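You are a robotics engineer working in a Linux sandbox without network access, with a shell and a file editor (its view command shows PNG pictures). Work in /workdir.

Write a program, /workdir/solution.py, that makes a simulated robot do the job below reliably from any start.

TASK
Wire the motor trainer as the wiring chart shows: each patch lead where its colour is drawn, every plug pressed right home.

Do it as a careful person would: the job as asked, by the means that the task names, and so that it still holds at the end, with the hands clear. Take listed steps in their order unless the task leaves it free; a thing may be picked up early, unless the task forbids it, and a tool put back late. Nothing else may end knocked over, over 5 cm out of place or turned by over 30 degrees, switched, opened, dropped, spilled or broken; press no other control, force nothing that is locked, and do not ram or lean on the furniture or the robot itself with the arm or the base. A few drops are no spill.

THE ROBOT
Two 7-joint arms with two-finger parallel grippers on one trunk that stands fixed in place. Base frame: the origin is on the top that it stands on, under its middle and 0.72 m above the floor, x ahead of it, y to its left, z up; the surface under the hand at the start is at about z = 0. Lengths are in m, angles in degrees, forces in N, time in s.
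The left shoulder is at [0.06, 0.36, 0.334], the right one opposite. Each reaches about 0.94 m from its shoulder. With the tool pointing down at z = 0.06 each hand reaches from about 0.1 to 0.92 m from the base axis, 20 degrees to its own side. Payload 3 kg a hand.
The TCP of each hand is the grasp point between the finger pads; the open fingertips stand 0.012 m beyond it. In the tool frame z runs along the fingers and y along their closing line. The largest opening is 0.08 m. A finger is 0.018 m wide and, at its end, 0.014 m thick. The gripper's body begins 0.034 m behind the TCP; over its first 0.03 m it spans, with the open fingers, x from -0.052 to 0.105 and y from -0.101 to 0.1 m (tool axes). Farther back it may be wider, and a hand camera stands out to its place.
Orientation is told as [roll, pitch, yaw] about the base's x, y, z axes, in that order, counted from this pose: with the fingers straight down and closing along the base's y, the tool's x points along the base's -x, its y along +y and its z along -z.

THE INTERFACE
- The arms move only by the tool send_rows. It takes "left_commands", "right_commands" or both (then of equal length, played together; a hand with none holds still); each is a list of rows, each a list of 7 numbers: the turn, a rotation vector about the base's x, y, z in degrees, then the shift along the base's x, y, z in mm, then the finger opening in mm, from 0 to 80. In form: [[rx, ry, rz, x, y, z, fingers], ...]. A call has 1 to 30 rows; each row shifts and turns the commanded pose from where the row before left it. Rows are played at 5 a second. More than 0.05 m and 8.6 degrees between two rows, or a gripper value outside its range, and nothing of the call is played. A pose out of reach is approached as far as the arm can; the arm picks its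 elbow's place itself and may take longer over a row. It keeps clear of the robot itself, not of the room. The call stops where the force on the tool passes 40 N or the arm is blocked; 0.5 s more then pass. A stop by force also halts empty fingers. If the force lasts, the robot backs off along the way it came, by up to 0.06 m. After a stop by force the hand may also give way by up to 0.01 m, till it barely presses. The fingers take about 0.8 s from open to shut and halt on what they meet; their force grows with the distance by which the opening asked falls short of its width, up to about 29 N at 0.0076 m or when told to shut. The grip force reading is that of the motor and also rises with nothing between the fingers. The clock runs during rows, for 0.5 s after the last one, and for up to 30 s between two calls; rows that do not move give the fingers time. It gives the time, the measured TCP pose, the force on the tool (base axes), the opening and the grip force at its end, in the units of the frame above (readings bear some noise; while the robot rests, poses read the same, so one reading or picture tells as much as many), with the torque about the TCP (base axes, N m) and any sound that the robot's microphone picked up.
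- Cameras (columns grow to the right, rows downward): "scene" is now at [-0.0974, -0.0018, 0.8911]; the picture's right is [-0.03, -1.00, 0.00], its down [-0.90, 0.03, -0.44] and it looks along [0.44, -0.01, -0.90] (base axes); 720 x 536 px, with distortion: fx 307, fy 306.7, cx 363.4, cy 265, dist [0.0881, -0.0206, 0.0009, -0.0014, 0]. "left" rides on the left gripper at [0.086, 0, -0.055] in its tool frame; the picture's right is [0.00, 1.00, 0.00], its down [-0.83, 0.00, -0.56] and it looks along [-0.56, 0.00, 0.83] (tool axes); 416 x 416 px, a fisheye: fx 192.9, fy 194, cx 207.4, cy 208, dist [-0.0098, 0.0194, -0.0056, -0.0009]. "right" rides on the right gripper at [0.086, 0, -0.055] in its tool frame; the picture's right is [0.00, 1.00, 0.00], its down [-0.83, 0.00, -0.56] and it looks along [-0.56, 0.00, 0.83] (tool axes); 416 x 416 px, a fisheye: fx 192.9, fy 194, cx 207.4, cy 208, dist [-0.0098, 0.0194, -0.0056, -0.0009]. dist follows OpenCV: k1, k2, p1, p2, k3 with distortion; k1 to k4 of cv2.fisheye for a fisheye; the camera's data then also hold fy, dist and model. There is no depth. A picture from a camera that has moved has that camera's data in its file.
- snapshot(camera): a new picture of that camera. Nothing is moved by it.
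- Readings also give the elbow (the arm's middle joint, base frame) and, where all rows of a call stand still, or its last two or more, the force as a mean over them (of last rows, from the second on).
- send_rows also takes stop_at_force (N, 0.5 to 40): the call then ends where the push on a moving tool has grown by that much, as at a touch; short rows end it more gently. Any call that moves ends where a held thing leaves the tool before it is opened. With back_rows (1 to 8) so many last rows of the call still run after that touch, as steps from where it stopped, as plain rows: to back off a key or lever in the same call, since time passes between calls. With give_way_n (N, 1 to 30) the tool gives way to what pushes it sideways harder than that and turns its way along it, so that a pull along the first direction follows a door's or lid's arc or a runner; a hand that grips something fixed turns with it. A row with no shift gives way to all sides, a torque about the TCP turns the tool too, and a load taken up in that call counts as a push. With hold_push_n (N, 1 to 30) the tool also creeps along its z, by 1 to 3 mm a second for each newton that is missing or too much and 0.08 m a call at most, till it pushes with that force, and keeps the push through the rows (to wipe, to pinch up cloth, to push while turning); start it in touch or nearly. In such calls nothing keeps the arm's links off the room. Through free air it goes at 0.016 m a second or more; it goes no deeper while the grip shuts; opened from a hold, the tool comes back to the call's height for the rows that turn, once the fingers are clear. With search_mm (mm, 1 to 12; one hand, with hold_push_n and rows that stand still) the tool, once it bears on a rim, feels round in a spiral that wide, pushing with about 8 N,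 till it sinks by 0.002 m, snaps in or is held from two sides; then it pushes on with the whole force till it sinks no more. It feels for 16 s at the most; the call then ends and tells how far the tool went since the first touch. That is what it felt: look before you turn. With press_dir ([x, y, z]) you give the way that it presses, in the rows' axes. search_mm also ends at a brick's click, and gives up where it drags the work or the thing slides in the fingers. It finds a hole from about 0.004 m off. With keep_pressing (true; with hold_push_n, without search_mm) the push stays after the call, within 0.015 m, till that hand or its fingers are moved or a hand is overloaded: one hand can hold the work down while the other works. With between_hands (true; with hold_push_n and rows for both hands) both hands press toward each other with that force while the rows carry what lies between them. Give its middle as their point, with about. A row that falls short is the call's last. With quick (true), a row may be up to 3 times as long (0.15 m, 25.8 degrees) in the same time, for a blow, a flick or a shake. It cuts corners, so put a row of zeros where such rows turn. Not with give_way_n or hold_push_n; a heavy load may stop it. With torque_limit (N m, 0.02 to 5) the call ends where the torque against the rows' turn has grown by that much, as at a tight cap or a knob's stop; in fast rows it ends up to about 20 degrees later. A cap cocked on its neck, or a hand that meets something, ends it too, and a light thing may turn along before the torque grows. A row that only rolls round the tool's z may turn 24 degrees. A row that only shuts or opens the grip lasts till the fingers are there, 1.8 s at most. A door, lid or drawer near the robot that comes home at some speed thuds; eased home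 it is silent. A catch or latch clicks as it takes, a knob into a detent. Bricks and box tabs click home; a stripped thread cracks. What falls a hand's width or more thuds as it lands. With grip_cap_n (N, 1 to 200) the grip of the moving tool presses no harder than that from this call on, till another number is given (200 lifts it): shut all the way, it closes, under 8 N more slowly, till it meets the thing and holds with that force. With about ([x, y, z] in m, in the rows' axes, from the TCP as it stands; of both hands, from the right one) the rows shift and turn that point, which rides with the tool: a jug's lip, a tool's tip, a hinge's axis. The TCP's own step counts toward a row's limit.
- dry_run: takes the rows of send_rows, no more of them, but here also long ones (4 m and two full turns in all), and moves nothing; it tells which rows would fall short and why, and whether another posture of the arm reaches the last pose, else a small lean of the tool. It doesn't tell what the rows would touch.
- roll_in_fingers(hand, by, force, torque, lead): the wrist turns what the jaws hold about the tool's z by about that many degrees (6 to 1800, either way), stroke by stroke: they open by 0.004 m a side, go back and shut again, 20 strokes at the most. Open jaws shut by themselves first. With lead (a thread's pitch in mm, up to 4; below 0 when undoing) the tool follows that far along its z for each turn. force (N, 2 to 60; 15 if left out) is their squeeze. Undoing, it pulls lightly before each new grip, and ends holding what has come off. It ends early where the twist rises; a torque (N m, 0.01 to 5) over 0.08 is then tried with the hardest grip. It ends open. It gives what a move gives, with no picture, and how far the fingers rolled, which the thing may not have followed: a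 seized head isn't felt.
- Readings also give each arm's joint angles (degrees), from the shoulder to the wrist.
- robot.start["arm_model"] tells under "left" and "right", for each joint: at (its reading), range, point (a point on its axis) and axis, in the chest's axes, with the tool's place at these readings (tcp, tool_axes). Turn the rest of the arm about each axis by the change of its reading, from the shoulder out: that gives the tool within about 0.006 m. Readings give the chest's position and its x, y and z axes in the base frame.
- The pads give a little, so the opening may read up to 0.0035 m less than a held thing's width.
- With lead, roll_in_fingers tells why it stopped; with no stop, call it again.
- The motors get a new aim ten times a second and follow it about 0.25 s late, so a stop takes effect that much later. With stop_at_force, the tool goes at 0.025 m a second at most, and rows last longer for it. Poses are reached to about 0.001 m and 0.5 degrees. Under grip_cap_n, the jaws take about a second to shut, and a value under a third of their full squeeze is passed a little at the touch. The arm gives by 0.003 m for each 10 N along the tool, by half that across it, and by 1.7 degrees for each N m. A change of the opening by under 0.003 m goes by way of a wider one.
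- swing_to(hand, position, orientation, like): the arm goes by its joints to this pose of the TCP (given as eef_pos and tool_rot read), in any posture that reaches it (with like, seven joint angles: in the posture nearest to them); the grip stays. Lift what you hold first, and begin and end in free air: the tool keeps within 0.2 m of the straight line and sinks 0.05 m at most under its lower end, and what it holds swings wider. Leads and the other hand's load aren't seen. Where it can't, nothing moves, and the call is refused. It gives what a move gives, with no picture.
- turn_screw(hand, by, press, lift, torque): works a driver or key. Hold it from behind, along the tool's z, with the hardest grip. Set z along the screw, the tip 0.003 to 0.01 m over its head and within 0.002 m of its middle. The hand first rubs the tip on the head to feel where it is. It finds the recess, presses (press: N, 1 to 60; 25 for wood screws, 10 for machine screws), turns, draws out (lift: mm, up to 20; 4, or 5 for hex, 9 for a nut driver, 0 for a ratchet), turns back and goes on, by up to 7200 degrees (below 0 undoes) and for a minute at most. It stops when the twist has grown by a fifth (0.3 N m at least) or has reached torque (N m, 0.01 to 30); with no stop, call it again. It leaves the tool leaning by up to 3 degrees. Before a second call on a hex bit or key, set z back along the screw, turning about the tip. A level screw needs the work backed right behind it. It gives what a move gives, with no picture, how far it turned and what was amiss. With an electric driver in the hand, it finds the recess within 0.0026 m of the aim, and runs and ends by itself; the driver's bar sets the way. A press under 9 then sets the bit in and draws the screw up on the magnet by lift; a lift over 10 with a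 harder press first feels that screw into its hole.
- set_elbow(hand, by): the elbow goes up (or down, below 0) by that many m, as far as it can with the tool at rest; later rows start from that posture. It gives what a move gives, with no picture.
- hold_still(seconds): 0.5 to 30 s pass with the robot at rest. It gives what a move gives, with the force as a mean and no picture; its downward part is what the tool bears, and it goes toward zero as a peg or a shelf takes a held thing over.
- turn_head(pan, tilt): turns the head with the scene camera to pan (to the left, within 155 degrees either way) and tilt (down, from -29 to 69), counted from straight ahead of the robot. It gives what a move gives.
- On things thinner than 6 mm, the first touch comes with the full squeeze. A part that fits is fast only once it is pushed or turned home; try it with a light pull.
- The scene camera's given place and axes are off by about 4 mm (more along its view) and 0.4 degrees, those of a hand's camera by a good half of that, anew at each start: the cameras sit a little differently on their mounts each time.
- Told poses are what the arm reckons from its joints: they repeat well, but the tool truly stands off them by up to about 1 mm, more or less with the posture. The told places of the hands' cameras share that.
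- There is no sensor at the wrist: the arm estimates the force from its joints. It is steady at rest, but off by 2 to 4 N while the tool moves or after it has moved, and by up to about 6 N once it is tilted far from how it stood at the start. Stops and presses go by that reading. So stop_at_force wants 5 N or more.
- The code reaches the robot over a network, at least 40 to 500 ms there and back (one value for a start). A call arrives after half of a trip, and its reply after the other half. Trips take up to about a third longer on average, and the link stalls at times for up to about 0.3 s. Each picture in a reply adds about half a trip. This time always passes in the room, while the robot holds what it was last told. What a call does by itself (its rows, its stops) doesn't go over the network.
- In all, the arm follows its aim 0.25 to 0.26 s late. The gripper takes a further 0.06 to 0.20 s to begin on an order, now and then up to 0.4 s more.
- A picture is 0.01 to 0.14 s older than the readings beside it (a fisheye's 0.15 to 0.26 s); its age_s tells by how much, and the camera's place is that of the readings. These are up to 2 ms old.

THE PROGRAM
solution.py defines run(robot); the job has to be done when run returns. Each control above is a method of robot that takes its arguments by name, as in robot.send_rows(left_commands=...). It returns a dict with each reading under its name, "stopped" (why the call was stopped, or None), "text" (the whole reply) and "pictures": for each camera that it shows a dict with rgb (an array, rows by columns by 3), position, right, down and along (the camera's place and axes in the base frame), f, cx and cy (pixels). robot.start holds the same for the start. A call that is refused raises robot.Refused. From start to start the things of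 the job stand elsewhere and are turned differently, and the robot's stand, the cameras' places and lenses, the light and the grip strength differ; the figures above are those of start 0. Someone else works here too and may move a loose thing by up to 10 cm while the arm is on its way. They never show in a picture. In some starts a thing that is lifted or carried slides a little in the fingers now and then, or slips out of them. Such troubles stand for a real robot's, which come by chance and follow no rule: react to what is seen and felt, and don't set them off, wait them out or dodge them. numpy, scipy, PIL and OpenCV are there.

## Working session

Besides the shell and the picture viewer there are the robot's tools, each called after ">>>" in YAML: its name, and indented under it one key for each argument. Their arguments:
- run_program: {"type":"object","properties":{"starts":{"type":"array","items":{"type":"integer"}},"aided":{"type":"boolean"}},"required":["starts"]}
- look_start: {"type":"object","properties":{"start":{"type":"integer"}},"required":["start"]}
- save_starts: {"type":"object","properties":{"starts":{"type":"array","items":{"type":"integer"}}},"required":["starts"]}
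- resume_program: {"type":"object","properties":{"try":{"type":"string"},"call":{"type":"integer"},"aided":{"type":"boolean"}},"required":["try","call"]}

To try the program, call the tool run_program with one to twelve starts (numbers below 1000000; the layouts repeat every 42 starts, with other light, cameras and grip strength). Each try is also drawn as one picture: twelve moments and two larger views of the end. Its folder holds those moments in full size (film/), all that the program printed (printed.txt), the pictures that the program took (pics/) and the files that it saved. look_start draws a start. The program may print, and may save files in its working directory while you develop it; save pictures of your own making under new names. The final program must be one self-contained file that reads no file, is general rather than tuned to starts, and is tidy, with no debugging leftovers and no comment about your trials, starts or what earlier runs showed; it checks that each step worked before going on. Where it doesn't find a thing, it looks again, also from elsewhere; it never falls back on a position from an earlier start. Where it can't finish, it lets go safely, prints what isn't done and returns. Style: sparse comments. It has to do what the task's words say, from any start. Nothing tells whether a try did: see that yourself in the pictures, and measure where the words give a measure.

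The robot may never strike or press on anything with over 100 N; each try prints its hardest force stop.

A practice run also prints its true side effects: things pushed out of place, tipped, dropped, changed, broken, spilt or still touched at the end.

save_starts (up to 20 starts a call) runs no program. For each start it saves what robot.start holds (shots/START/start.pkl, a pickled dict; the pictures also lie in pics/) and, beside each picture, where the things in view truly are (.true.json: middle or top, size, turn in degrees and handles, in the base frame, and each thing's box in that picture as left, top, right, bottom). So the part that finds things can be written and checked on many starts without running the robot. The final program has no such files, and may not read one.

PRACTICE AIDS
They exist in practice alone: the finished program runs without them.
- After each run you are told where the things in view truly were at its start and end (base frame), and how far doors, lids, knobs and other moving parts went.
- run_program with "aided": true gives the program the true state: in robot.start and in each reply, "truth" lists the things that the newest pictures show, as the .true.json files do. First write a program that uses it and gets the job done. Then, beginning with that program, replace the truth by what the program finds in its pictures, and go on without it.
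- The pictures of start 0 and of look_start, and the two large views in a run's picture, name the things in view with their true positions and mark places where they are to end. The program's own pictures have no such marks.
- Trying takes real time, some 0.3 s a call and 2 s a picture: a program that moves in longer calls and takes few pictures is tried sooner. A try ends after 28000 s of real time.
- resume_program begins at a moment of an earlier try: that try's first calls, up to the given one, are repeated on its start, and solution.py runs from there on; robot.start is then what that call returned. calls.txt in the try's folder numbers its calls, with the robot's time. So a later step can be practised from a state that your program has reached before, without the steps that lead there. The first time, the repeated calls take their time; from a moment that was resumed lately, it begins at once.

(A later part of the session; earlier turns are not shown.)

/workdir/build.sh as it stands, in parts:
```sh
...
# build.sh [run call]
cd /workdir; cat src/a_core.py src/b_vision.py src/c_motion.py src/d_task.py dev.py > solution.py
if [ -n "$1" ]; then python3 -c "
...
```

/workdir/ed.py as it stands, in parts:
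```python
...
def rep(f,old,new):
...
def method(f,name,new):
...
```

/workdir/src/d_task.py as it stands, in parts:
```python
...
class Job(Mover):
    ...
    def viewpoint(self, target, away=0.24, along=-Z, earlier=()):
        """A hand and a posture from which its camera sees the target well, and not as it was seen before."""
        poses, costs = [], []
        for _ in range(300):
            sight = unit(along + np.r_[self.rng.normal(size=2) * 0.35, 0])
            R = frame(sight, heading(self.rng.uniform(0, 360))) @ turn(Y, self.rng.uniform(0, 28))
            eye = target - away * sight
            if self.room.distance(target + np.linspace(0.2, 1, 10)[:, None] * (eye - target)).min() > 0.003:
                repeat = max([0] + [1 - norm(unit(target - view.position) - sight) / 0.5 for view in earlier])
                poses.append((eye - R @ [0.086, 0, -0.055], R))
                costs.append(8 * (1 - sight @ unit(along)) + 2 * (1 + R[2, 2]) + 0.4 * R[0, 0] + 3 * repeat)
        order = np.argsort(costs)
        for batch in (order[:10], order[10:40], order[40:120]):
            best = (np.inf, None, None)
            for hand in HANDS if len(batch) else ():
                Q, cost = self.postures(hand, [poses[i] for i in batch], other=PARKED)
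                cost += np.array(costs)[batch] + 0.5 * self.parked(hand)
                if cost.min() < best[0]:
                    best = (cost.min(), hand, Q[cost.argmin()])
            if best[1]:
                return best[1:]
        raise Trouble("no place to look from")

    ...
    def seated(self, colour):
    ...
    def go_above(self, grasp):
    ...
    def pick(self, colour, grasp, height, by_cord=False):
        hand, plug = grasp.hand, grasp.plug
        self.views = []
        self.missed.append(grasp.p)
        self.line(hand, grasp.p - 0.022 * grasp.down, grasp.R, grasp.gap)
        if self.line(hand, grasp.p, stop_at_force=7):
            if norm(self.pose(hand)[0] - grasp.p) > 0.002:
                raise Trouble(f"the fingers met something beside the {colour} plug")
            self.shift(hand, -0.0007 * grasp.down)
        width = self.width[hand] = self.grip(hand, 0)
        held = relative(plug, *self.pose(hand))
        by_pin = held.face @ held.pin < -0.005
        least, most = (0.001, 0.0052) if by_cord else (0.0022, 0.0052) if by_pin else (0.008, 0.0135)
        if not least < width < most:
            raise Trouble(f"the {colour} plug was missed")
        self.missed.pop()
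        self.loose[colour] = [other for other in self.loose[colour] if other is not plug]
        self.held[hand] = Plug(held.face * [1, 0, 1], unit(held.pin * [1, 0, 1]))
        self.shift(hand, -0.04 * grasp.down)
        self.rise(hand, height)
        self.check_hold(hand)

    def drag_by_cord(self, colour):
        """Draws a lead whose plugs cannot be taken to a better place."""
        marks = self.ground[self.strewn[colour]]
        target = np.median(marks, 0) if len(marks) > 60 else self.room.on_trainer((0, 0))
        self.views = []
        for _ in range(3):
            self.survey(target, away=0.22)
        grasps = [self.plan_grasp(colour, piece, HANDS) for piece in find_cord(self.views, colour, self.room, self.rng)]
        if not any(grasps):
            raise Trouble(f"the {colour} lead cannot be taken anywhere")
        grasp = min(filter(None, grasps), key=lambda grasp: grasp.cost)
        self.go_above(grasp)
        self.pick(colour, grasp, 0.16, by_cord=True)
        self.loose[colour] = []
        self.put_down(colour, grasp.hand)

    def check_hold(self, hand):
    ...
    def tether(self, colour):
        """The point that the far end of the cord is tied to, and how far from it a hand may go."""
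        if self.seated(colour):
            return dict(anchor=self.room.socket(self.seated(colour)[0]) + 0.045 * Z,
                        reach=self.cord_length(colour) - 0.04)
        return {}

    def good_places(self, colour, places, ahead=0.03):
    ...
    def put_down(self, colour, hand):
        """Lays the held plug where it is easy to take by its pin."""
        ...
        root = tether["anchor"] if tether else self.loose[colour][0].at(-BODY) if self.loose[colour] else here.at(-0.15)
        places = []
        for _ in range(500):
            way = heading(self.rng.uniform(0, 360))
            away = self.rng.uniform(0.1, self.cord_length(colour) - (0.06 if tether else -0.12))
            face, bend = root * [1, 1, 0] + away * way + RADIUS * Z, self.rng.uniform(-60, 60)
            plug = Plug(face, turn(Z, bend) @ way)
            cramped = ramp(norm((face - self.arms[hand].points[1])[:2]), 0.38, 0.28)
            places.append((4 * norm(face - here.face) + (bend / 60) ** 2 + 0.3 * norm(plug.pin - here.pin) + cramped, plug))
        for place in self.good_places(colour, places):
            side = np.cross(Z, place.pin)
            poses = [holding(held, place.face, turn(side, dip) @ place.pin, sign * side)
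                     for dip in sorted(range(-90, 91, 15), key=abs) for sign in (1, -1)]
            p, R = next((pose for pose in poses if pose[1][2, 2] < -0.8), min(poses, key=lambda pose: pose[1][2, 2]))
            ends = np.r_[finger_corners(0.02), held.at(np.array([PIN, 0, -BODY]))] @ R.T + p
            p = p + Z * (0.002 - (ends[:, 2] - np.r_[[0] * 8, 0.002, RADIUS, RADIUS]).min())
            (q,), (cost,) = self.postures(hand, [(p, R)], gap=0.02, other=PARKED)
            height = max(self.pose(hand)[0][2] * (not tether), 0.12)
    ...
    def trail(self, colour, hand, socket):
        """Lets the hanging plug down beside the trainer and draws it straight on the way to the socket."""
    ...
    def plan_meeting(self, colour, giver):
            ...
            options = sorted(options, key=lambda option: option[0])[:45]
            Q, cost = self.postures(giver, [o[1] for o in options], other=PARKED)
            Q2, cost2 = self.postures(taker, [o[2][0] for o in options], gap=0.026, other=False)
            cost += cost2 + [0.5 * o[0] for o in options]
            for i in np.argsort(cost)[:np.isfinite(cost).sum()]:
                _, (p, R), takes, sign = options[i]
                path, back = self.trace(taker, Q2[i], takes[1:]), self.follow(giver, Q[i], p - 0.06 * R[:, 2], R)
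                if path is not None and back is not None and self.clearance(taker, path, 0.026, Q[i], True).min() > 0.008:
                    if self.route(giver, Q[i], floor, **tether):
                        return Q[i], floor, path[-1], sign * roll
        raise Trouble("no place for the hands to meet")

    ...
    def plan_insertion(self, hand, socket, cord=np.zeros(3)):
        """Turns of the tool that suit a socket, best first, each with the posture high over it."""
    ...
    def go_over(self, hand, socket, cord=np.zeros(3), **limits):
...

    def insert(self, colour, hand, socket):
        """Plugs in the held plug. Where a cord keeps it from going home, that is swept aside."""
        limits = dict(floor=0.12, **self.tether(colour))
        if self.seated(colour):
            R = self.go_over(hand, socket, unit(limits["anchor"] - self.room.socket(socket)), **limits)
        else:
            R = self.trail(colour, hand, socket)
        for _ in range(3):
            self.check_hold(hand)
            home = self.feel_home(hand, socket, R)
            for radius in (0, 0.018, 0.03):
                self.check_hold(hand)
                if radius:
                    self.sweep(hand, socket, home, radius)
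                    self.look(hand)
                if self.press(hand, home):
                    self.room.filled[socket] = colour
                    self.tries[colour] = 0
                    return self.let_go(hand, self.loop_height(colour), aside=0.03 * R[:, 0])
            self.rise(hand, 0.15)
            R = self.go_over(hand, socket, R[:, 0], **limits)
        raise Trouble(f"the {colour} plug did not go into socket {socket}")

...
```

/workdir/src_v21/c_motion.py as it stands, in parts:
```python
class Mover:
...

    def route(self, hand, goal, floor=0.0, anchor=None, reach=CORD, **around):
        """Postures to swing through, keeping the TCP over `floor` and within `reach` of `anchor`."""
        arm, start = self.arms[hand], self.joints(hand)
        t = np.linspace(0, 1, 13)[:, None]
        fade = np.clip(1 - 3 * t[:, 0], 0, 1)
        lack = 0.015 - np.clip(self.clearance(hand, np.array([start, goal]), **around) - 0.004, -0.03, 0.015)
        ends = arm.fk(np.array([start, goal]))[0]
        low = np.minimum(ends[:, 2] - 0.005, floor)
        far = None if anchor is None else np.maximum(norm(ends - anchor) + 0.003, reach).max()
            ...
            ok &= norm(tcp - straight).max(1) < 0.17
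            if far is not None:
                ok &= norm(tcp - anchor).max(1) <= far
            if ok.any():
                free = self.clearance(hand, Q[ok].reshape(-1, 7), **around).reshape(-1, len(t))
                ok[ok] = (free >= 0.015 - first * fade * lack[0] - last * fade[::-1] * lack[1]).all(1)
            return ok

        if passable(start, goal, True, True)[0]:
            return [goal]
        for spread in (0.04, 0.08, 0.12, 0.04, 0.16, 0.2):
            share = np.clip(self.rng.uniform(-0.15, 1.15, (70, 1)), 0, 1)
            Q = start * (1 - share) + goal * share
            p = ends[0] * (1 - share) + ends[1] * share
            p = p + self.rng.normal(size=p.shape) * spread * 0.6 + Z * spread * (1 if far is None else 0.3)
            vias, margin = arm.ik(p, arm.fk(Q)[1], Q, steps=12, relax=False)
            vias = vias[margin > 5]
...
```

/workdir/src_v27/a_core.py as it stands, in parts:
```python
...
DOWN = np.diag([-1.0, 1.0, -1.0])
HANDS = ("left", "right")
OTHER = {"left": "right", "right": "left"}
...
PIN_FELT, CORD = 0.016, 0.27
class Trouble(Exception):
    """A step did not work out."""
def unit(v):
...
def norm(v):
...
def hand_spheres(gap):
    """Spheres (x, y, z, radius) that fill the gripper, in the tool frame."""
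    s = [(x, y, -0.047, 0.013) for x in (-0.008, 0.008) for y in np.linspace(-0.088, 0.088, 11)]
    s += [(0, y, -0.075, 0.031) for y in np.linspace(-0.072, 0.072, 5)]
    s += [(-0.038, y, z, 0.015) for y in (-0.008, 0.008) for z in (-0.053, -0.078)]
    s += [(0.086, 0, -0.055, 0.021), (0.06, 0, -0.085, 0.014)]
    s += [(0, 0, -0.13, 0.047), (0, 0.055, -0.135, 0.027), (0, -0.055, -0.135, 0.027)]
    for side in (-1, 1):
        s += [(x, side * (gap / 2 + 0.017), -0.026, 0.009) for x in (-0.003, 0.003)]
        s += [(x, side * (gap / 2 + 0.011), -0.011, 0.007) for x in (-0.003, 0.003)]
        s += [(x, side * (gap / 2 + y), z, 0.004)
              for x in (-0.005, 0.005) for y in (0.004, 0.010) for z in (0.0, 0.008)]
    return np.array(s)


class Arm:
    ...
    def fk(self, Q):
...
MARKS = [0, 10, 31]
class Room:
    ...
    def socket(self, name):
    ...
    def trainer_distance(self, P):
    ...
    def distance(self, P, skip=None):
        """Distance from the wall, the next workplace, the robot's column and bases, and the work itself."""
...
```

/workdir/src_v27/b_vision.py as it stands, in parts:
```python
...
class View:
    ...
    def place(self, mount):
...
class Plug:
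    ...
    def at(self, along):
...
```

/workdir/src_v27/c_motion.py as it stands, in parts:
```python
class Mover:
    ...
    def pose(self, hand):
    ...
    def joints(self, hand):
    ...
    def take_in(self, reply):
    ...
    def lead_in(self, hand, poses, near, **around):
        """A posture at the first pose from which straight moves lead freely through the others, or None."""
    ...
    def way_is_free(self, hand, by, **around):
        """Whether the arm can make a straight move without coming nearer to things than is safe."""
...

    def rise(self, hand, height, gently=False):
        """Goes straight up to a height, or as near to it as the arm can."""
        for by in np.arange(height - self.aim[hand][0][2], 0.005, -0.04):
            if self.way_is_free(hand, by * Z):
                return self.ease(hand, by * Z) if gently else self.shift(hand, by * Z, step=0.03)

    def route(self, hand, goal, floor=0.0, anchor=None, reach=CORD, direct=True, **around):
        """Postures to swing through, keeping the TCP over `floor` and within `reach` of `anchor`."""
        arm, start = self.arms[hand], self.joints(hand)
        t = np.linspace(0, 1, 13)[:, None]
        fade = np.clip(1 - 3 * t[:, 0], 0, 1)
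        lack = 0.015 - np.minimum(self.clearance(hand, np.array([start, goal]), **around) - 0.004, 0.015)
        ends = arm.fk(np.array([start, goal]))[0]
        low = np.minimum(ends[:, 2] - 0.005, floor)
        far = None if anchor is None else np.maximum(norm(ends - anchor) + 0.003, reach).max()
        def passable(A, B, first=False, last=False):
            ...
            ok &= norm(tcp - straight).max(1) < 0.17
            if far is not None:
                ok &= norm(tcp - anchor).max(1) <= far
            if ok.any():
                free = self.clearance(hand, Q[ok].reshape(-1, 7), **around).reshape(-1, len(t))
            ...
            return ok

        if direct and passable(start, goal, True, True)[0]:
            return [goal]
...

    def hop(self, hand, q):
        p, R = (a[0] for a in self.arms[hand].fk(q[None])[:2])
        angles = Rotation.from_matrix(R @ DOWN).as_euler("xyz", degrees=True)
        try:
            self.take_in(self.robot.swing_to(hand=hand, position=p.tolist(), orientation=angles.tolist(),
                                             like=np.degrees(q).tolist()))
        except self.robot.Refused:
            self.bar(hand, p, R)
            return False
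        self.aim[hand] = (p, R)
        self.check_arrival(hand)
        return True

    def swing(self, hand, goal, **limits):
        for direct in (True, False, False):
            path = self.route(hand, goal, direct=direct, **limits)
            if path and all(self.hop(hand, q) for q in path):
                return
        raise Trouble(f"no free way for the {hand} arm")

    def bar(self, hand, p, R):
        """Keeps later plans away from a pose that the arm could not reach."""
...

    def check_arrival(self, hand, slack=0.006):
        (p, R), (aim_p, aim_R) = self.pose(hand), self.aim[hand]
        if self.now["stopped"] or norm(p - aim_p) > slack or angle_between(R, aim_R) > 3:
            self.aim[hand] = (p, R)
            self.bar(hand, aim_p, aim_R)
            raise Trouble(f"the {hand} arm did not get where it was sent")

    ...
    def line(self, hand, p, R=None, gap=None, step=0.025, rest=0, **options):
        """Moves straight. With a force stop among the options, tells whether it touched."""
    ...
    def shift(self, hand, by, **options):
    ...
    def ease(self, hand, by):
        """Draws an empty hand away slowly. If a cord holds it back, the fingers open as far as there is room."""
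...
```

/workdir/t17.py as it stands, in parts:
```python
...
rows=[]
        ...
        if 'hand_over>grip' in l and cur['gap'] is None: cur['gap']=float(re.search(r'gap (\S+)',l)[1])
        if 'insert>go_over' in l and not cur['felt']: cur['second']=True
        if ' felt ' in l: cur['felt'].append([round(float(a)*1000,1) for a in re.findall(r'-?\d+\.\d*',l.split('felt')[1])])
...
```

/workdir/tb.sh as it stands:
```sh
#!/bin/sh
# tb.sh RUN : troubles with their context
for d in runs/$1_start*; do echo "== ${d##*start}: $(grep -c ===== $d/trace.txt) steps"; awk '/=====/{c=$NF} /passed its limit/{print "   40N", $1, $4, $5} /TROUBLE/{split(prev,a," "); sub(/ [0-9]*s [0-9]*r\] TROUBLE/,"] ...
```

View /workdir/v/a.png

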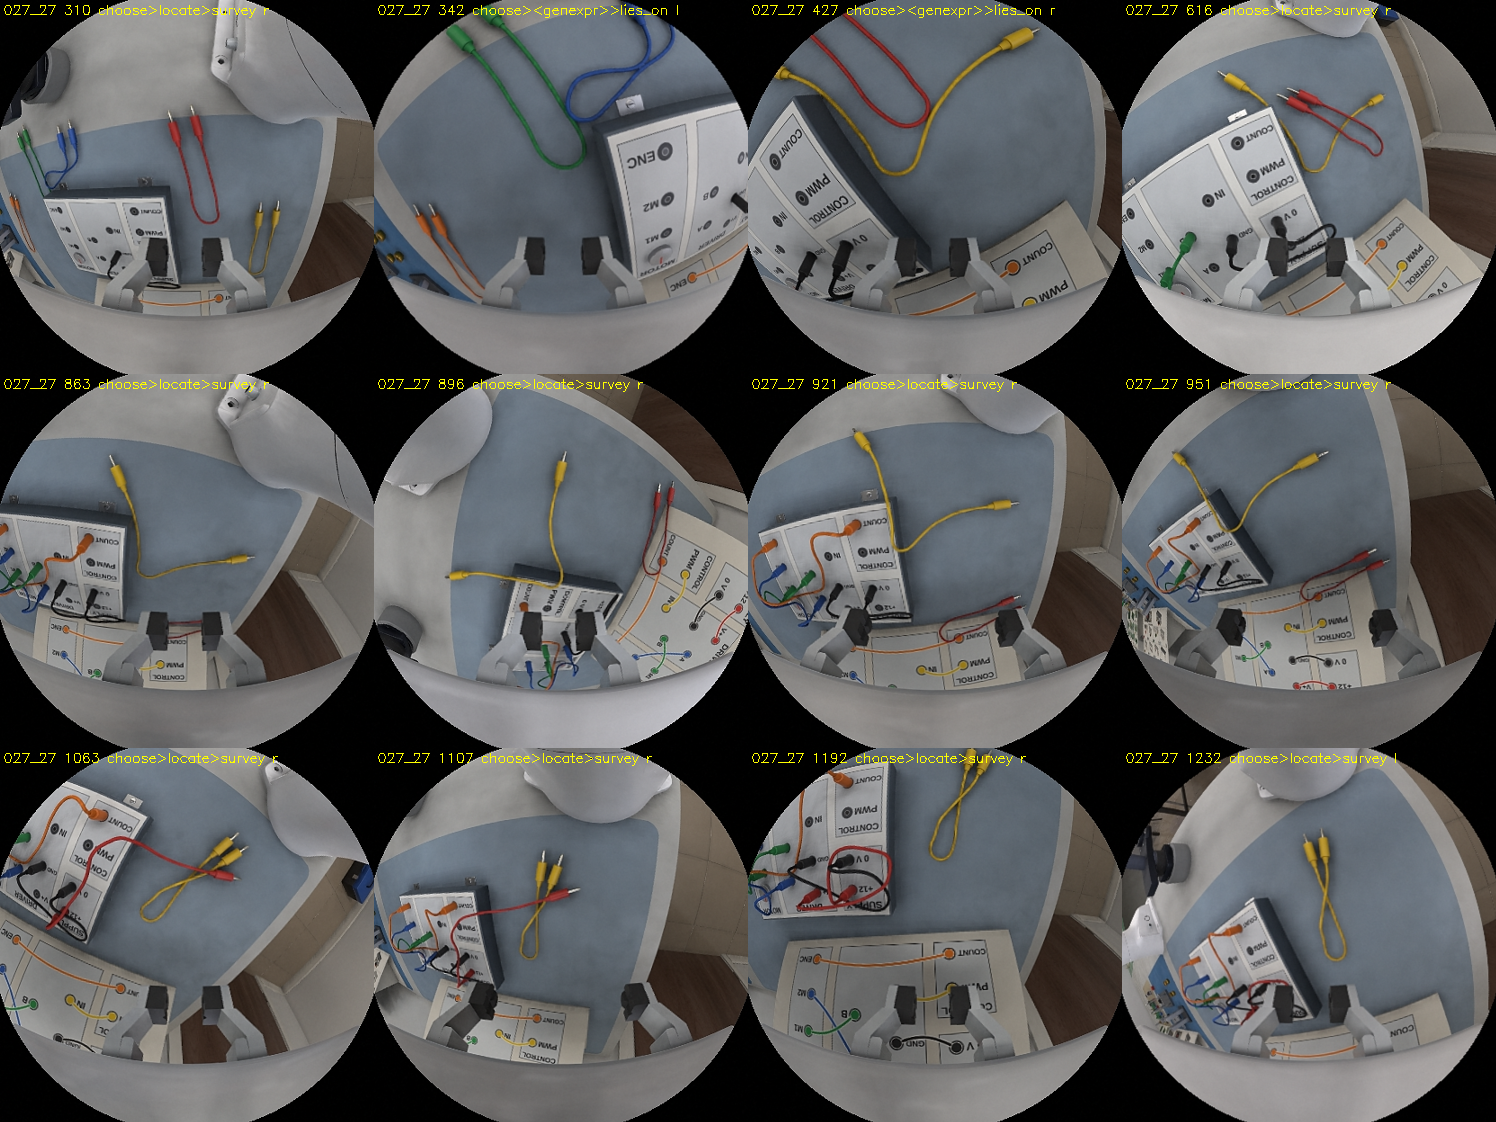

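```bash
cd /workdir && python3 - <<'E'
from ed import *
f='c_motion.py'
method(f,'rise','''
    def rise(self, hand, height, gently=False):
        """Goes up to a height, or as near to it as the arm can. A cramped arm stretches out on the way."""
        p = self.aim[hand][0]
        outward = unit(unit((p - self.arms[hand].points[1]) * [1, 1, 0]) + X)
        for up, out in product(np.arange(height - p[2], 0.005, -0.04), (0, 0.25, 0.5)):
            by = up * (Z + out * outward)
            if self.way_is_free(hand, by):
                return self.ease(hand, by) if gently else self.shift(hand, by, step=0.03)
''')
method(f,'hop','''
    def hop(self, hand, q):
        """Swings to a posture. Where the robot declines, the hand is led along the same way by rows."""
        start = self.joints(hand)
        points, tools = self.arms[hand].fk(start + np.linspace(0.2, 1, 5)[:, None] * (q - start))[:2]
        angles = Rotation.from_matrix(tools[-1] @ DOWN).as_euler("xyz", degrees=True)
        try:
            self.take_in(self.robot.swing_to(hand=hand, position=points[-1].tolist(), orientation=angles.tolist(),
                                             like=np.degrees(q).tolist()))
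        except self.robot.Refused:
            for p, R in zip(points, tools):
                self.line(hand, p, R)
        self.aim[hand] = (points[-1], tools[-1])
        self.check_arrival(hand)
''')
method(f,'swing','''
    def swing(self, hand, goal, **limits):
        path = self.route(hand, goal, **limits) or self.route(hand, goal, **limits)
        if path is None:
            raise Trouble(f"no free way for the {hand} arm")
        for q in path:
            self.hop(hand, q)
''')
rep(f,"reach=CORD, direct=True, **around","reach=CORD, **around")
rep(f,"if direct and passable(","if passable(")
method(f,'bar','')
rep(f,'''            self.bar(hand, aim_p, aim_R)
''','''            self.barred[hand].append(aim_p + hand_spheres(0)[MARKS, :3] @ aim_R.T)
''')
rep(f,'''    def check_arrival(self, hand, slack=0.006):
''','''    def check_arrival(self, hand, slack=0.006):
        """A pose that the arm did not reach is kept out of later plans."""
''')
f='d_task.py'
rep(f,'''            eye = target - away * sight
            if self.room.distance(target + np.linspace(0.2, 1, 10)[:, None] * (eye - target)).min() > 0.003:
                repeat = max([0] + [1 - norm(unit(target - view.position) - sight) / 0.5 for view in earlier])
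                poses.append((eye - R @ [0.086, 0, -0.055], R))
''','''            eye = target - away * sight
            while self.room.trainer_distance(eye - R @ EYE) < (0.09 if self.room.filled else 0.04):
                eye -= 0.01 * sight
            if self.room.distance(target + np.linspace(0.2, 1, 10)[:, None] * (eye - target)).min() > 0.003:
                repeat = max([0] + [1 - norm(unit(target - view.position) - sight) / 0.5 for view in earlier])
                poses.append((eye - R @ EYE, R))
''')
rep(f,'''0.4 * R[0, 0] + 3 * repeat)''','''0.4 * R[0, 0] + 3 * repeat
                             + 20 * (norm(eye - target) - away))''')
rep('a_core.py','''HANDS = (''','''EYE = np.array([0.086, 0, -0.055])
HANDS = (''')
rep('a_core.py',"[(0.086, 0, -0.055, 0.021), ","[(*EYE, 0.021), ")
rep(f,'''            if norm(self.pose(hand)[0] - grasp.p) > 0.002:
                raise Trouble(f"the fingers met something beside the {colour} plug")
            self.shift(hand, -0.0007 * grasp.down)
''','''            if norm(self.pose(hand)[0] - grasp.p) > 0.0037:
                raise Trouble(f"the fingers met something beside the {colour} plug")
            self.shift(hand, -0.0004 * grasp.down)
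''')
rep(f,'''        grasp = min(filter(None, grasps), key=lambda grasp: grasp.cost)
        self.go_above(grasp)
        self.pick(colour, grasp, 0.16, by_cord=True)
        self.loose[colour] = []
        self.put_down(colour, grasp.hand)
''','''        ends = np.array([plug.face for plug in self.loose[colour]] or [target])
        grasp = min(filter(None, grasps), key=lambda grasp: grasp.cost + 20 * norm(ends - grasp.p).min())
        self.go_above(grasp)
        self.pick(colour, grasp, 0.14, by_cord=True)
        held, end = self.held[grasp.hand], (ends[norm(ends - grasp.p).argmin()] - grasp.p) @ grasp.R
        way = np.sign(end @ held.pin) * held.pin
        self.held[grasp.hand] = Plug(held.at(0.012) + min(norm(end), 0.08) * way, way)
        self.loose[colour] = []
        self.put_down(colour, grasp.hand)
''')
rep(f,'''"""Draws a lead whose plugs cannot be taken to a better place."""''','''"""Draws a lead whose plugs cannot be taken to a better place, by the cord next to one of them."""''')
rep(f,'''            places.append((4 * norm(face - here.face) + (bend / 60) ** 2 + 0.3 * norm(plug.pin - here.pin) + cramped, plug))
''','''            across = not tether and self.room.trainer_distance(np.linspace(here.face * [1, 1, 0], face, 8)).min() < 0
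            effort = 4 * norm(face - here.face) + (bend / 60) ** 2 + 0.3 * norm(plug.pin - here.pin)
            places.append((effort + cramped + across, plug))
''')
rep(f,'''                    if self.route(giver, Q[i], floor, **tether):
''','''                    if self.route(giver, Q[i], floor, **tether) and self.route(taker, path[-1], 0.17, gap=0.026, other=Q[i]):
''')
rep(f,'''    def insert(self, colour, hand, socket):''','''    def draw_in(self, colour, hand, socket):
        """Comes to the socket from beyond the lead's other plug, so that the slack trails behind the hand."""
        limits = dict(floor=0.12, **self.tether(colour))
        over = self.room.socket(socket) * [1, 1, 0] + 0.136 * Z
        span = (limits["anchor"] - over) * [1, 1, 0]
        for (R, q), beyond in product(self.plan_insertion(hand, socket, unit(span))[:3], (0.08, 0.05)):
            q = self.lead_in(hand, [(over + t * (span + beyond * unit(span)), R) for t in (1, 0.5, 0)], q)
            if q is not None and self.route(hand, q, **limits):
                self.swing(hand, q, **limits)
                self.line(hand, over, R, step=0.015)
                return R
        return self.go_over(hand, socket, unit(span), **limits)

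    def insert(self, colour, hand, socket):''')
rep(f,'''        if self.seated(colour):
            R = self.go_over(hand, socket, unit(limits["anchor"] - self.room.socket(socket)), **limits)
        else:
            R = self.trail(colour, hand, socket)
''','''        R = (self.draw_in if self.seated(colour) else self.trail)(colour, hand, socket)
''')
E
sed -i "s/'insert>go_over' in l/('insert>go_over' in l or 'draw_in' in l)/" t17.py; ./build.sh
```

```text
(no output)
```

>>> run_program:
  starts: [19,7,38,11,20,25]

```text
start 19: the program ran to its end; ended at 1589 s after 870 calls; force stops 0; side effects: none; picture: runs/028_start19/film.png
truly, at the start (base frame, m): red patch lead middle [0.301, 0.169, 0.003]; red banana plug middle [0.21, 0.189, 0.006], turned -96.0 degrees; red banana plug middle [0.207, 0.16, 0.006], turned -96.0 degrees; black patch lead middle [0.452, 0.264, 0.003]; black banana plug middle [0.358, 0.264, 0.006], turned -81.0 degrees; black banana plug middle [0.363, 0.235, 0.006], turned -81.0 degrees; yellow patch lead middle [0.301, 0.343, 0.003]; yellow banana plug middle [0.213, 0.31, 0.006], turned -61.0 degrees; yellow banana plug middle [0.228, 0.284, 0.006], turned -61.0 degrees; blue patch lead middle [0.232, -0.133, 0.003]; blue banana plug middle [0.159, -0.075, 0.006], turned -119.0 degrees; blue banana plug middle [0.144, -0.101, 0.006], turned -119.0 degrees; green patch lead middle [0.265, -0.265, 0.003]; green banana plug middle [0.194, -0.203, 0.006], turned -122.0 degrees; green banana plug middle [0.179, -0.229, 0.006], turned -122.0 degrees; orange patch lead middle [0.489, -0.349, 0.002]
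truly, at the end (base frame, m): red patch lead middle [0.42, 0.114, 0.07]; red banana plug middle [0.425, 0.042, 0.045], turned -90.0 degrees; red banana plug middle [0.425, 0.098, 0.045], turned 0.0 degrees; black patch lead middle [0.425, 0.076, 0.081]; black banana plug middle [0.381, 0.042, 0.045], turned -6.0 degrees; black banana plug middle [0.387, 0.098, 0.045], turned -121.0 degrees; yellow patch lead middle [0.349, 0.109, 0.07]; yellow banana plug middle [0.329, 0.042, 0.045], turned -11.0 degrees; yellow banana plug middle [0.329, 0.098, 0.045], turned 0.0 degrees; blue patch lead middle [0.353, -0.057, 0.083]; blue banana plug middle [0.403, -0.002, 0.045], turned 134.0 degrees; blue banana plug middle [0.337, -0.064, 0.045], turned -155.0 degrees; green patch lead middle [0.351, -0.069, 0.063]; green banana plug middle [0.381, -0.064, 0.045], turned -180.0 degrees; green banana plug middle [0.355, -0.002, 0.045], turned -58.0 degrees; orange patch lead middle [0.35, 0.01, 0.078]
the green plug was missed
the fingers met something beside the green plug
the fingers met something beside the green plug

start 7: the program ran to its end; ended at 1493 s after 711 calls; force stops 0; side effects: none; picture: runs/028_start7/film.png
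truly, at the start (base frame, m): red patch lead middle [0.237, 0.155, 0.003]; red banana plug middle [0.15, 0.123, 0.006], turned -63.0 degrees; red banana plug middle [0.163, 0.097, 0.006], turned -63.0 degrees; black patch lead middle [0.401, 0.257, 0.003]; black banana plug middle [0.307, 0.263, 0.006], turned -84.0 degrees; black banana plug middle [0.31, 0.233, 0.006], turned -84.0 degrees; yellow patch lead middle [0.251, 0.262, 0.003]; yellow banana plug middle [0.161, 0.245, 0.006], turned -76.0 degrees; yellow banana plug middle [0.169, 0.215, 0.006], turned -76.0 degrees; blue patch lead middle [0.3, -0.12, 0.003]; blue banana plug middle [0.207, -0.112, 0.006], turned -65.0 degrees; blue banana plug middle [0.22, -0.139, 0.006], turned -65.0 degrees; green patch lead middle [0.292, -0.209, 0.003]; green banana plug middle [0.199, -0.218, 0.006], turned -75.0 degrees; green banana plug middle [0.206, -0.247, 0.006], turned -75.0 degrees; orange patch lead middle [0.509, -0.311, 0.002]
truly, at the end (base frame, m): red patch lead middle [0.421, 0.061, 0.067]; red banana plug middle [0.425, 0.098, 0.045], turned 0.0 degrees; red banana plug middle [0.425, 0.042, 0.045], turned -1.0 degrees; black patch lead middle [0.369, 0.108, 0.064]; black banana plug middle [0.381, 0.042, 0.045], turned -107.0 degrees; black banana plug middle [0.387, 0.098, 0.045], turned 0.0 degrees; yellow patch lead middle [0.304, 0.104, 0.064]; yellow banana plug middle [0.329, 0.042, 0.045], turned -62.0 degrees; yellow banana plug middle [0.329, 0.098, 0.045], turned 0.0 degrees; blue patch lead middle [0.347, -0.007, 0.086]; blue banana plug middle [0.337, -0.064, 0.045], turned -164.0 degrees; blue banana plug middle [0.403, -0.002, 0.046], turned 64.0 degrees; green patch lead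 middle [0.413, -0.038, 0.09]; green banana plug middle [0.381, -0.064, 0.045], turned -150.0 degrees; green banana plug middle [0.355, -0.002, 0.045], turned -59.0 degrees; orange patch lead middle [0.314, -0.004, 0.057]
something holds the left hand back

start 38: the program ran to its end; ended at 2244 s after 1220 calls; force stops 3, the hardest at 71 N; side effects: none; picture: runs/028_start38/film.png
truly, at the start (base frame, m): red patch lead middle [0.394, 0.26, 0.003]; red banana plug middle [0.301, 0.272, 0.006], turned -87.0 degrees; red banana plug middle [0.302, 0.242, 0.006], turned -87.0 degrees; black patch lead middle [0.212, 0.204, 0.003]; black banana plug middle [0.13, 0.213, 0.006], turned -109.0 degrees; black banana plug middle [0.12, 0.185, 0.006], turned -109.0 degrees; yellow patch lead middle [0.364, 0.377, 0.003]; yellow banana plug middle [0.279, 0.417, 0.006], turned -107.0 degrees; yellow banana plug middle [0.271, 0.388, 0.006], turned -107.0 degrees; blue patch lead middle [0.208, -0.056, 0.003]; blue banana plug middle [0.149, 0.012, 0.006], turned -100.0 degrees; blue banana plug middle [0.143, -0.018, 0.006], turned -100.0 degrees; green patch lead middle [0.253, -0.116, 0.003]; green banana plug middle [0.16, -0.129, 0.006], turned -53.0 degrees; green banana plug middle [0.178, -0.153, 0.006], turned -53.0 degrees; orange patch lead middle [0.475, -0.256, 0.002]
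truly, at the end (base frame, m): red patch lead middle [0.357, 0.123, 0.083]; red banana plug middle [0.375, 0.092, 0.045], turned -177.0 degrees; black patch lead middle [0.336, 0.165, 0.088]; black banana plug middle [0.331, 0.092, 0.045], turned 44.0 degrees; yellow patch lead middle [0.304, 0.117, 0.071]; yellow banana plug middle [0.279, 0.148, 0.045], turned -134.0 degrees; yellow banana plug middle [0.279, 0.092, 0.045], turned 134.0 degrees; blue patch lead middle [0.316, 0.008, 0.072]; blue banana plug middle [0.287, -0.014, 0.047], turned -162.0 degrees; blue banana plug middle [0.353, 0.048, 0.048], turned 47.0 degrees; green patch lead middle [0.275, 0.002, 0.069]; green banana plug middle [0.331, -0.014, 0.045], turned -165.0 degrees; orange patch lead middle [0.268, -0.085, 0.031]; orange banana plug middle [0.337, -0.199, 0.006], turned -179.0 degrees; wiring chart middle [0.558, -0.011, 0.133], turned -87.0 degrees; square post middle [0.407, -0.443, 0.053], turned -90.0 degrees
the right arm did not get where it was sent
the left arm did not get where it was sent
the orange plug has turned in the fingers

start 11: the program ran to its end; ended at 1393 s after 737 calls; force stops 0; side effects: none; picture: runs/028_start11/film.png
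truly, at the start (base frame, m): red patch lead middle [0.444, 0.199, 0.024]; red banana plug middle [0.378, 0.207, 0.006], turned -77.0 degrees; red banana plug middle [0.385, 0.178, 0.006], turned -77.0 degrees; black patch lead middle [0.316, 0.261, 0.003]; black banana plug middle [0.224, 0.276, 0.006], turned -90.0 degrees; black banana plug middle [0.224, 0.246, 0.006], turned -90.0 degrees; yellow patch lead middle [0.392, 0.361, 0.003]; yellow banana plug middle [0.3, 0.342, 0.006], turned -69.0 degrees; yellow banana plug middle [0.311, 0.314, 0.006], turned -69.0 degrees; blue patch lead middle [0.27, -0.126, 0.003]; blue banana plug middle [0.197, -0.066, 0.006], turned -113.0 degrees; blue banana plug middle [0.185, -0.094, 0.006], turned -113.0 degrees; green patch lead middle [0.253, -0.205, 0.003]; green banana plug middle [0.173, -0.158, 0.006], turned -111.0 degrees; green banana plug middle [0.162, -0.186, 0.006], turned -111.0 degrees; orange patch lead middle [0.328, -0.372, 0.002]
truly, at the end (base frame, m): red patch lead middle [0.42, 0.09, 0.086]; red banana plug middle [0.425, 0.098, 0.045], turned 14.0 degrees; red banana plug middle [0.425, 0.042, 0.045], turned 46.0 degrees; black patch lead middle [0.369, 0.109, 0.064]; black banana plug middle [0.381, 0.042, 0.045], turned -105.0 degrees; black banana plug middle [0.387, 0.098, 0.045], turned -1.0 degrees; yellow patch lead middle [0.363, 0.1, 0.075]; yellow banana plug middle [0.329, 0.098, 0.045], turned 0.0 degrees; yellow banana plug middle [0.329, 0.042, 0.045], turned 76.0 degrees; blue patch lead middle [0.393, -0.067, 0.07]; blue banana plug middle [0.337, -0.064, 0.045], turned -179.0 degrees; blue banana plug middle [0.403, -0.002, 0.045], turned -136.0 degrees; green patch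 lead middle [0.354, -0.069, 0.064]; green banana plug middle [0.381, -0.064, 0.045], turned -165.0 degrees; green banana plug middle [0.355, -0.002, 0.045], turned -75.0 degrees; orange patch lead middle [0.27, -0.018, 0.047]
the yellow plug was missed

start 20: the program ran to its end; ended at 1408 s after 779 calls; force stops 1, the hardest at 40 N; side effects: none; picture: runs/028_start20/film.png
truly, at the start (base frame, m): red patch lead middle [0.271, 0.159, 0.003]; red banana plug middle [0.184, 0.169, 0.006], turned -101.0 degrees; red banana plug middle [0.178, 0.14, 0.006], turned -101.0 degrees; black patch lead middle [0.364, 0.237, 0.003]; black banana plug middle [0.271, 0.247, 0.006], turned -87.0 degrees; black banana plug middle [0.272, 0.217, 0.006], turned -87.0 degrees; yellow patch lead middle [0.379, 0.348, 0.003]; yellow banana plug middle [0.291, 0.38, 0.006], turned -101.0 degrees; yellow banana plug middle [0.285, 0.351, 0.006], turned -101.0 degrees; blue patch lead middle [0.237, -0.095, 0.005]; blue banana plug middle [0.169, -0.033, 0.006], turned -99.0 degrees; blue banana plug middle [0.165, -0.063, 0.006], turned -99.0 degrees; green patch lead middle [0.354, -0.189, 0.003]; green banana plug middle [0.268, -0.153, 0.006], turned -103.0 degrees; green banana plug middle [0.261, -0.182, 0.006], turned -103.0 degrees; orange patch lead middle [0.318, -0.27, 0.002]
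truly, at the end (base frame, m): red patch lead middle [0.409, 0.06, 0.065]; red banana plug middle [0.425, 0.098, 0.045], turned 14.0 degrees; red banana plug middle [0.425, 0.042, 0.046], turned -11.0 degrees; black patch lead middle [0.368, 0.108, 0.064]; black banana plug middle [0.381, 0.042, 0.045], turned -88.0 degrees; black banana plug middle [0.387, 0.098, 0.045], turned 0.0 degrees; yellow patch lead middle [0.32, 0.11, 0.064]; yellow banana plug middle [0.329, 0.042, 0.045], turned -61.0 degrees; yellow banana plug middle [0.329, 0.098, 0.045], turned -32.0 degrees; blue patch lead middle [0.367, -0.014, 0.07]; blue banana plug middle [0.337, -0.064, 0.045], turned -180.0 degrees; blue banana plug middle [0.403, -0.002, 0.045], turned 57.0 degrees; green patch lead middle [0.373, -0.038, 0.103]; green banana plug middle [0.355, -0.002, 0.045], turned -150.0 degrees; green banana plug middle [0.381, -0.064, 0.046], turned -178.0 degrees; orange patch lead middle [0.328, -0.002, 0.088]
no free way for the right arm
the right arm did not get where it was sent

start 25: the program ran to its end; ended at 1538 s after 811 calls; force stops 0; side effects: none; picture: runs/028_start25/film.png
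truly, at the start (base frame, m): red patch lead middle [0.47, 0.19, 0.003]; red banana plug middle [0.385, 0.22, 0.006], turned -99.0 degrees; red banana plug middle [0.38, 0.19, 0.006], turned -99.0 degrees; black patch lead middle [0.244, 0.198, 0.003]; black banana plug middle [0.152, 0.181, 0.006], turned -70.0 degrees; black banana plug middle [0.162, 0.153, 0.006], turned -70.0 degrees; yellow patch lead middle [0.314, 0.258, 0.003]; yellow banana plug middle [0.246, 0.322, 0.006], turned -124.0 degrees; yellow banana plug middle [0.229, 0.297, 0.006], turned -124.0 degrees; blue patch lead middle [0.308, -0.135, 0.003]; blue banana plug middle [0.214, -0.136, 0.006], turned -77.0 degrees; blue banana plug middle [0.221, -0.165, 0.006], turned -77.0 degrees; green patch lead middle [0.39, -0.185, 0.003]; green banana plug middle [0.296, -0.194, 0.006], turned -75.0 degrees; green banana plug middle [0.304, -0.223, 0.006], turned -75.0 degrees; orange patch lead middle [0.32, -0.241, 0.002]
truly, at the end (base frame, m): red patch lead middle [0.422, 0.074, 0.077]; red banana plug middle [0.425, 0.042, 0.045], turned -151.0 degrees; red banana plug middle [0.425, 0.098, 0.045], turned -1.0 degrees; black patch lead middle [0.373, 0.11, 0.065]; black banana plug middle [0.381, 0.042, 0.045], turned -107.0 degrees; black banana plug middle [0.387, 0.098, 0.045], turned 0.0 degrees; yellow patch lead middle [0.316, 0.11, 0.065]; yellow banana plug middle [0.329, 0.042, 0.045], turned -66.0 degrees; yellow banana plug middle [0.329, 0.098, 0.045], turned 0.0 degrees; blue patch lead middle [0.366, -0.069, 0.085]; blue banana plug middle [0.403, -0.002, 0.045], turned 132.0 degrees; blue banana plug middle [0.337, -0.064, 0.045], turned -165.0 degrees; green patch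 lead middle [0.353, -0.068, 0.064]; green banana plug middle [0.381, -0.064, 0.045], turned -165.0 degrees; green banana plug middle [0.355, -0.002, 0.045], turned -62.0 degrees; orange patch lead middle [0.266, 0.001, 0.053]
```

```bash
cd /workdir && python3 t17.py 028; sh tb.sh 028; wc -l src/*.py dev.py
```

```text
74 take-overs; clean 63 second 37 clean second 30
11 647 orange 1  0.0025 [3.1, -0.6] -0.03 0.6 135 0.011 [[-3.3, -3.4]] [0.2] 
19 424 yellow 1  0.0024 [4.7, -0.3] 0.0 0.72 -135 0.0108 [[-3.2, -3.2]] [-0.1] 
19 643 orange 2 2nd 0.0028 [3.7, 0.7] 0.04 0.64 -135 0.0116 [[-3.1, -3.1]] [15.3, -0.3] 
19 793 green 2 2nd 0.0024 [3.9, 2.6] 0.06 0.71 -135 0.011 [[-2.5, -2.5]] [0.2, 15.3, 0.2] 
20 347 red 2 2nd 0.0023 [2.0, 0.0] 0.02 0.78 135 0.0113 [[0.8, 0.8]] [13.8, 0.9, 1.0] 
25 147 red 2 2nd 0.0027 [1.9, 1.0] 0.07 0.68 135 0.011 [[-1.7, -1.7]] [3.3, 2.9, 3.0, 2.9, 1.7, 2.1] 
25 640 yellow 2 2nd 0.0027 [1.5, -0.2] -0.0 0.72 135 0.0118 [[-1.2, -1.2]] [-0.2] 
38 815 yellow 2 2nd 0.0029 [3.7, 0.6] 0.04 0.66 135 0.0112 [[-2.2, -2.0]] [2.9, 2.1, 1.5, 1.3, 0.9, 0.6] 
38 980 orange 1  0.0029 [-1.6, -0.6] 0.61 0.8  None [] [] the orange plug has turned in 
38 1168 orange 2  0.0029 [0.5, -2.7] -0.06 0.7 -150 0.0115 [[0.8, 0.8]] [15.6, 2.8, 3.0, 15.5, 2.9, 2.9] 
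7 431 green 2 2nd 0.0024 [0.5, 1.1] -0.02 0.75 -135 0.0106 [[1.3, 1.0]] [0.2] something holds the left hand 
x [-2.3 -0.3  1.4  3.1  5.4] felt [-2.9  -2.   -0.5   1.78  2.6 ] short [-0.3  -0.1   0.    0.28  0.4 ] first press direct 0.79 gap [0.0106 0.0107 0.011  0.0115 0.0116]
== 11: 15 steps
yellow [480] the yellow plug was missed < pick>grip
== 19: 18 steps
green [370] the green plug was missed < pick>grip
green [514] the fingers met something beside the green plug < pick>line
green [684] the fingers met something beside the green plug < pick>line
== 20: 16 steps
blue [390] no free way for the right arm < pick>rise>line
   40N [702 hand_over>swing r
orange [702] the right arm did not get where it was sent < hand_over>swing
== 25: 16 steps
== 38: 23 steps
   40N [519 aim_at>go_above>swing r
black [519] the right arm did not get where it was sent < aim_at>go_above>swing
black [521] something holds the right hand back < recover>withdraw>ease>grip
black [523] something holds the right hand back < recover>withdraw>ease>grip
black [525] something holds the right hand back < recover>withdraw>ease>grip
black [527] something holds the right hand back < recover>withdraw>rise>ease>grip
black [529] something holds the right hand back < recover>withdraw>rise>ease>grip
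black [531] something holds the right hand back < recover>withdraw>rise>ease>grip
   40N [532 recover>withdraw>line r
   40N [753 hand_over>swing l
yellow [753] the left arm did not get where it was sent < hand_over>swing
orange [980] the orange plug has turned in the fingers < in
== 7: 14 steps
green [456] something holds the left hand back < insert>let_go>rise>ease>grip
green [458] something holds the left hand back < recover>withdraw>ease>grip
  251 src/a_core.py
  479 src/b_vision.py
  241 src/c_motion.py
  873 src/d_task.py
  105 dev.py
 1949 total
```

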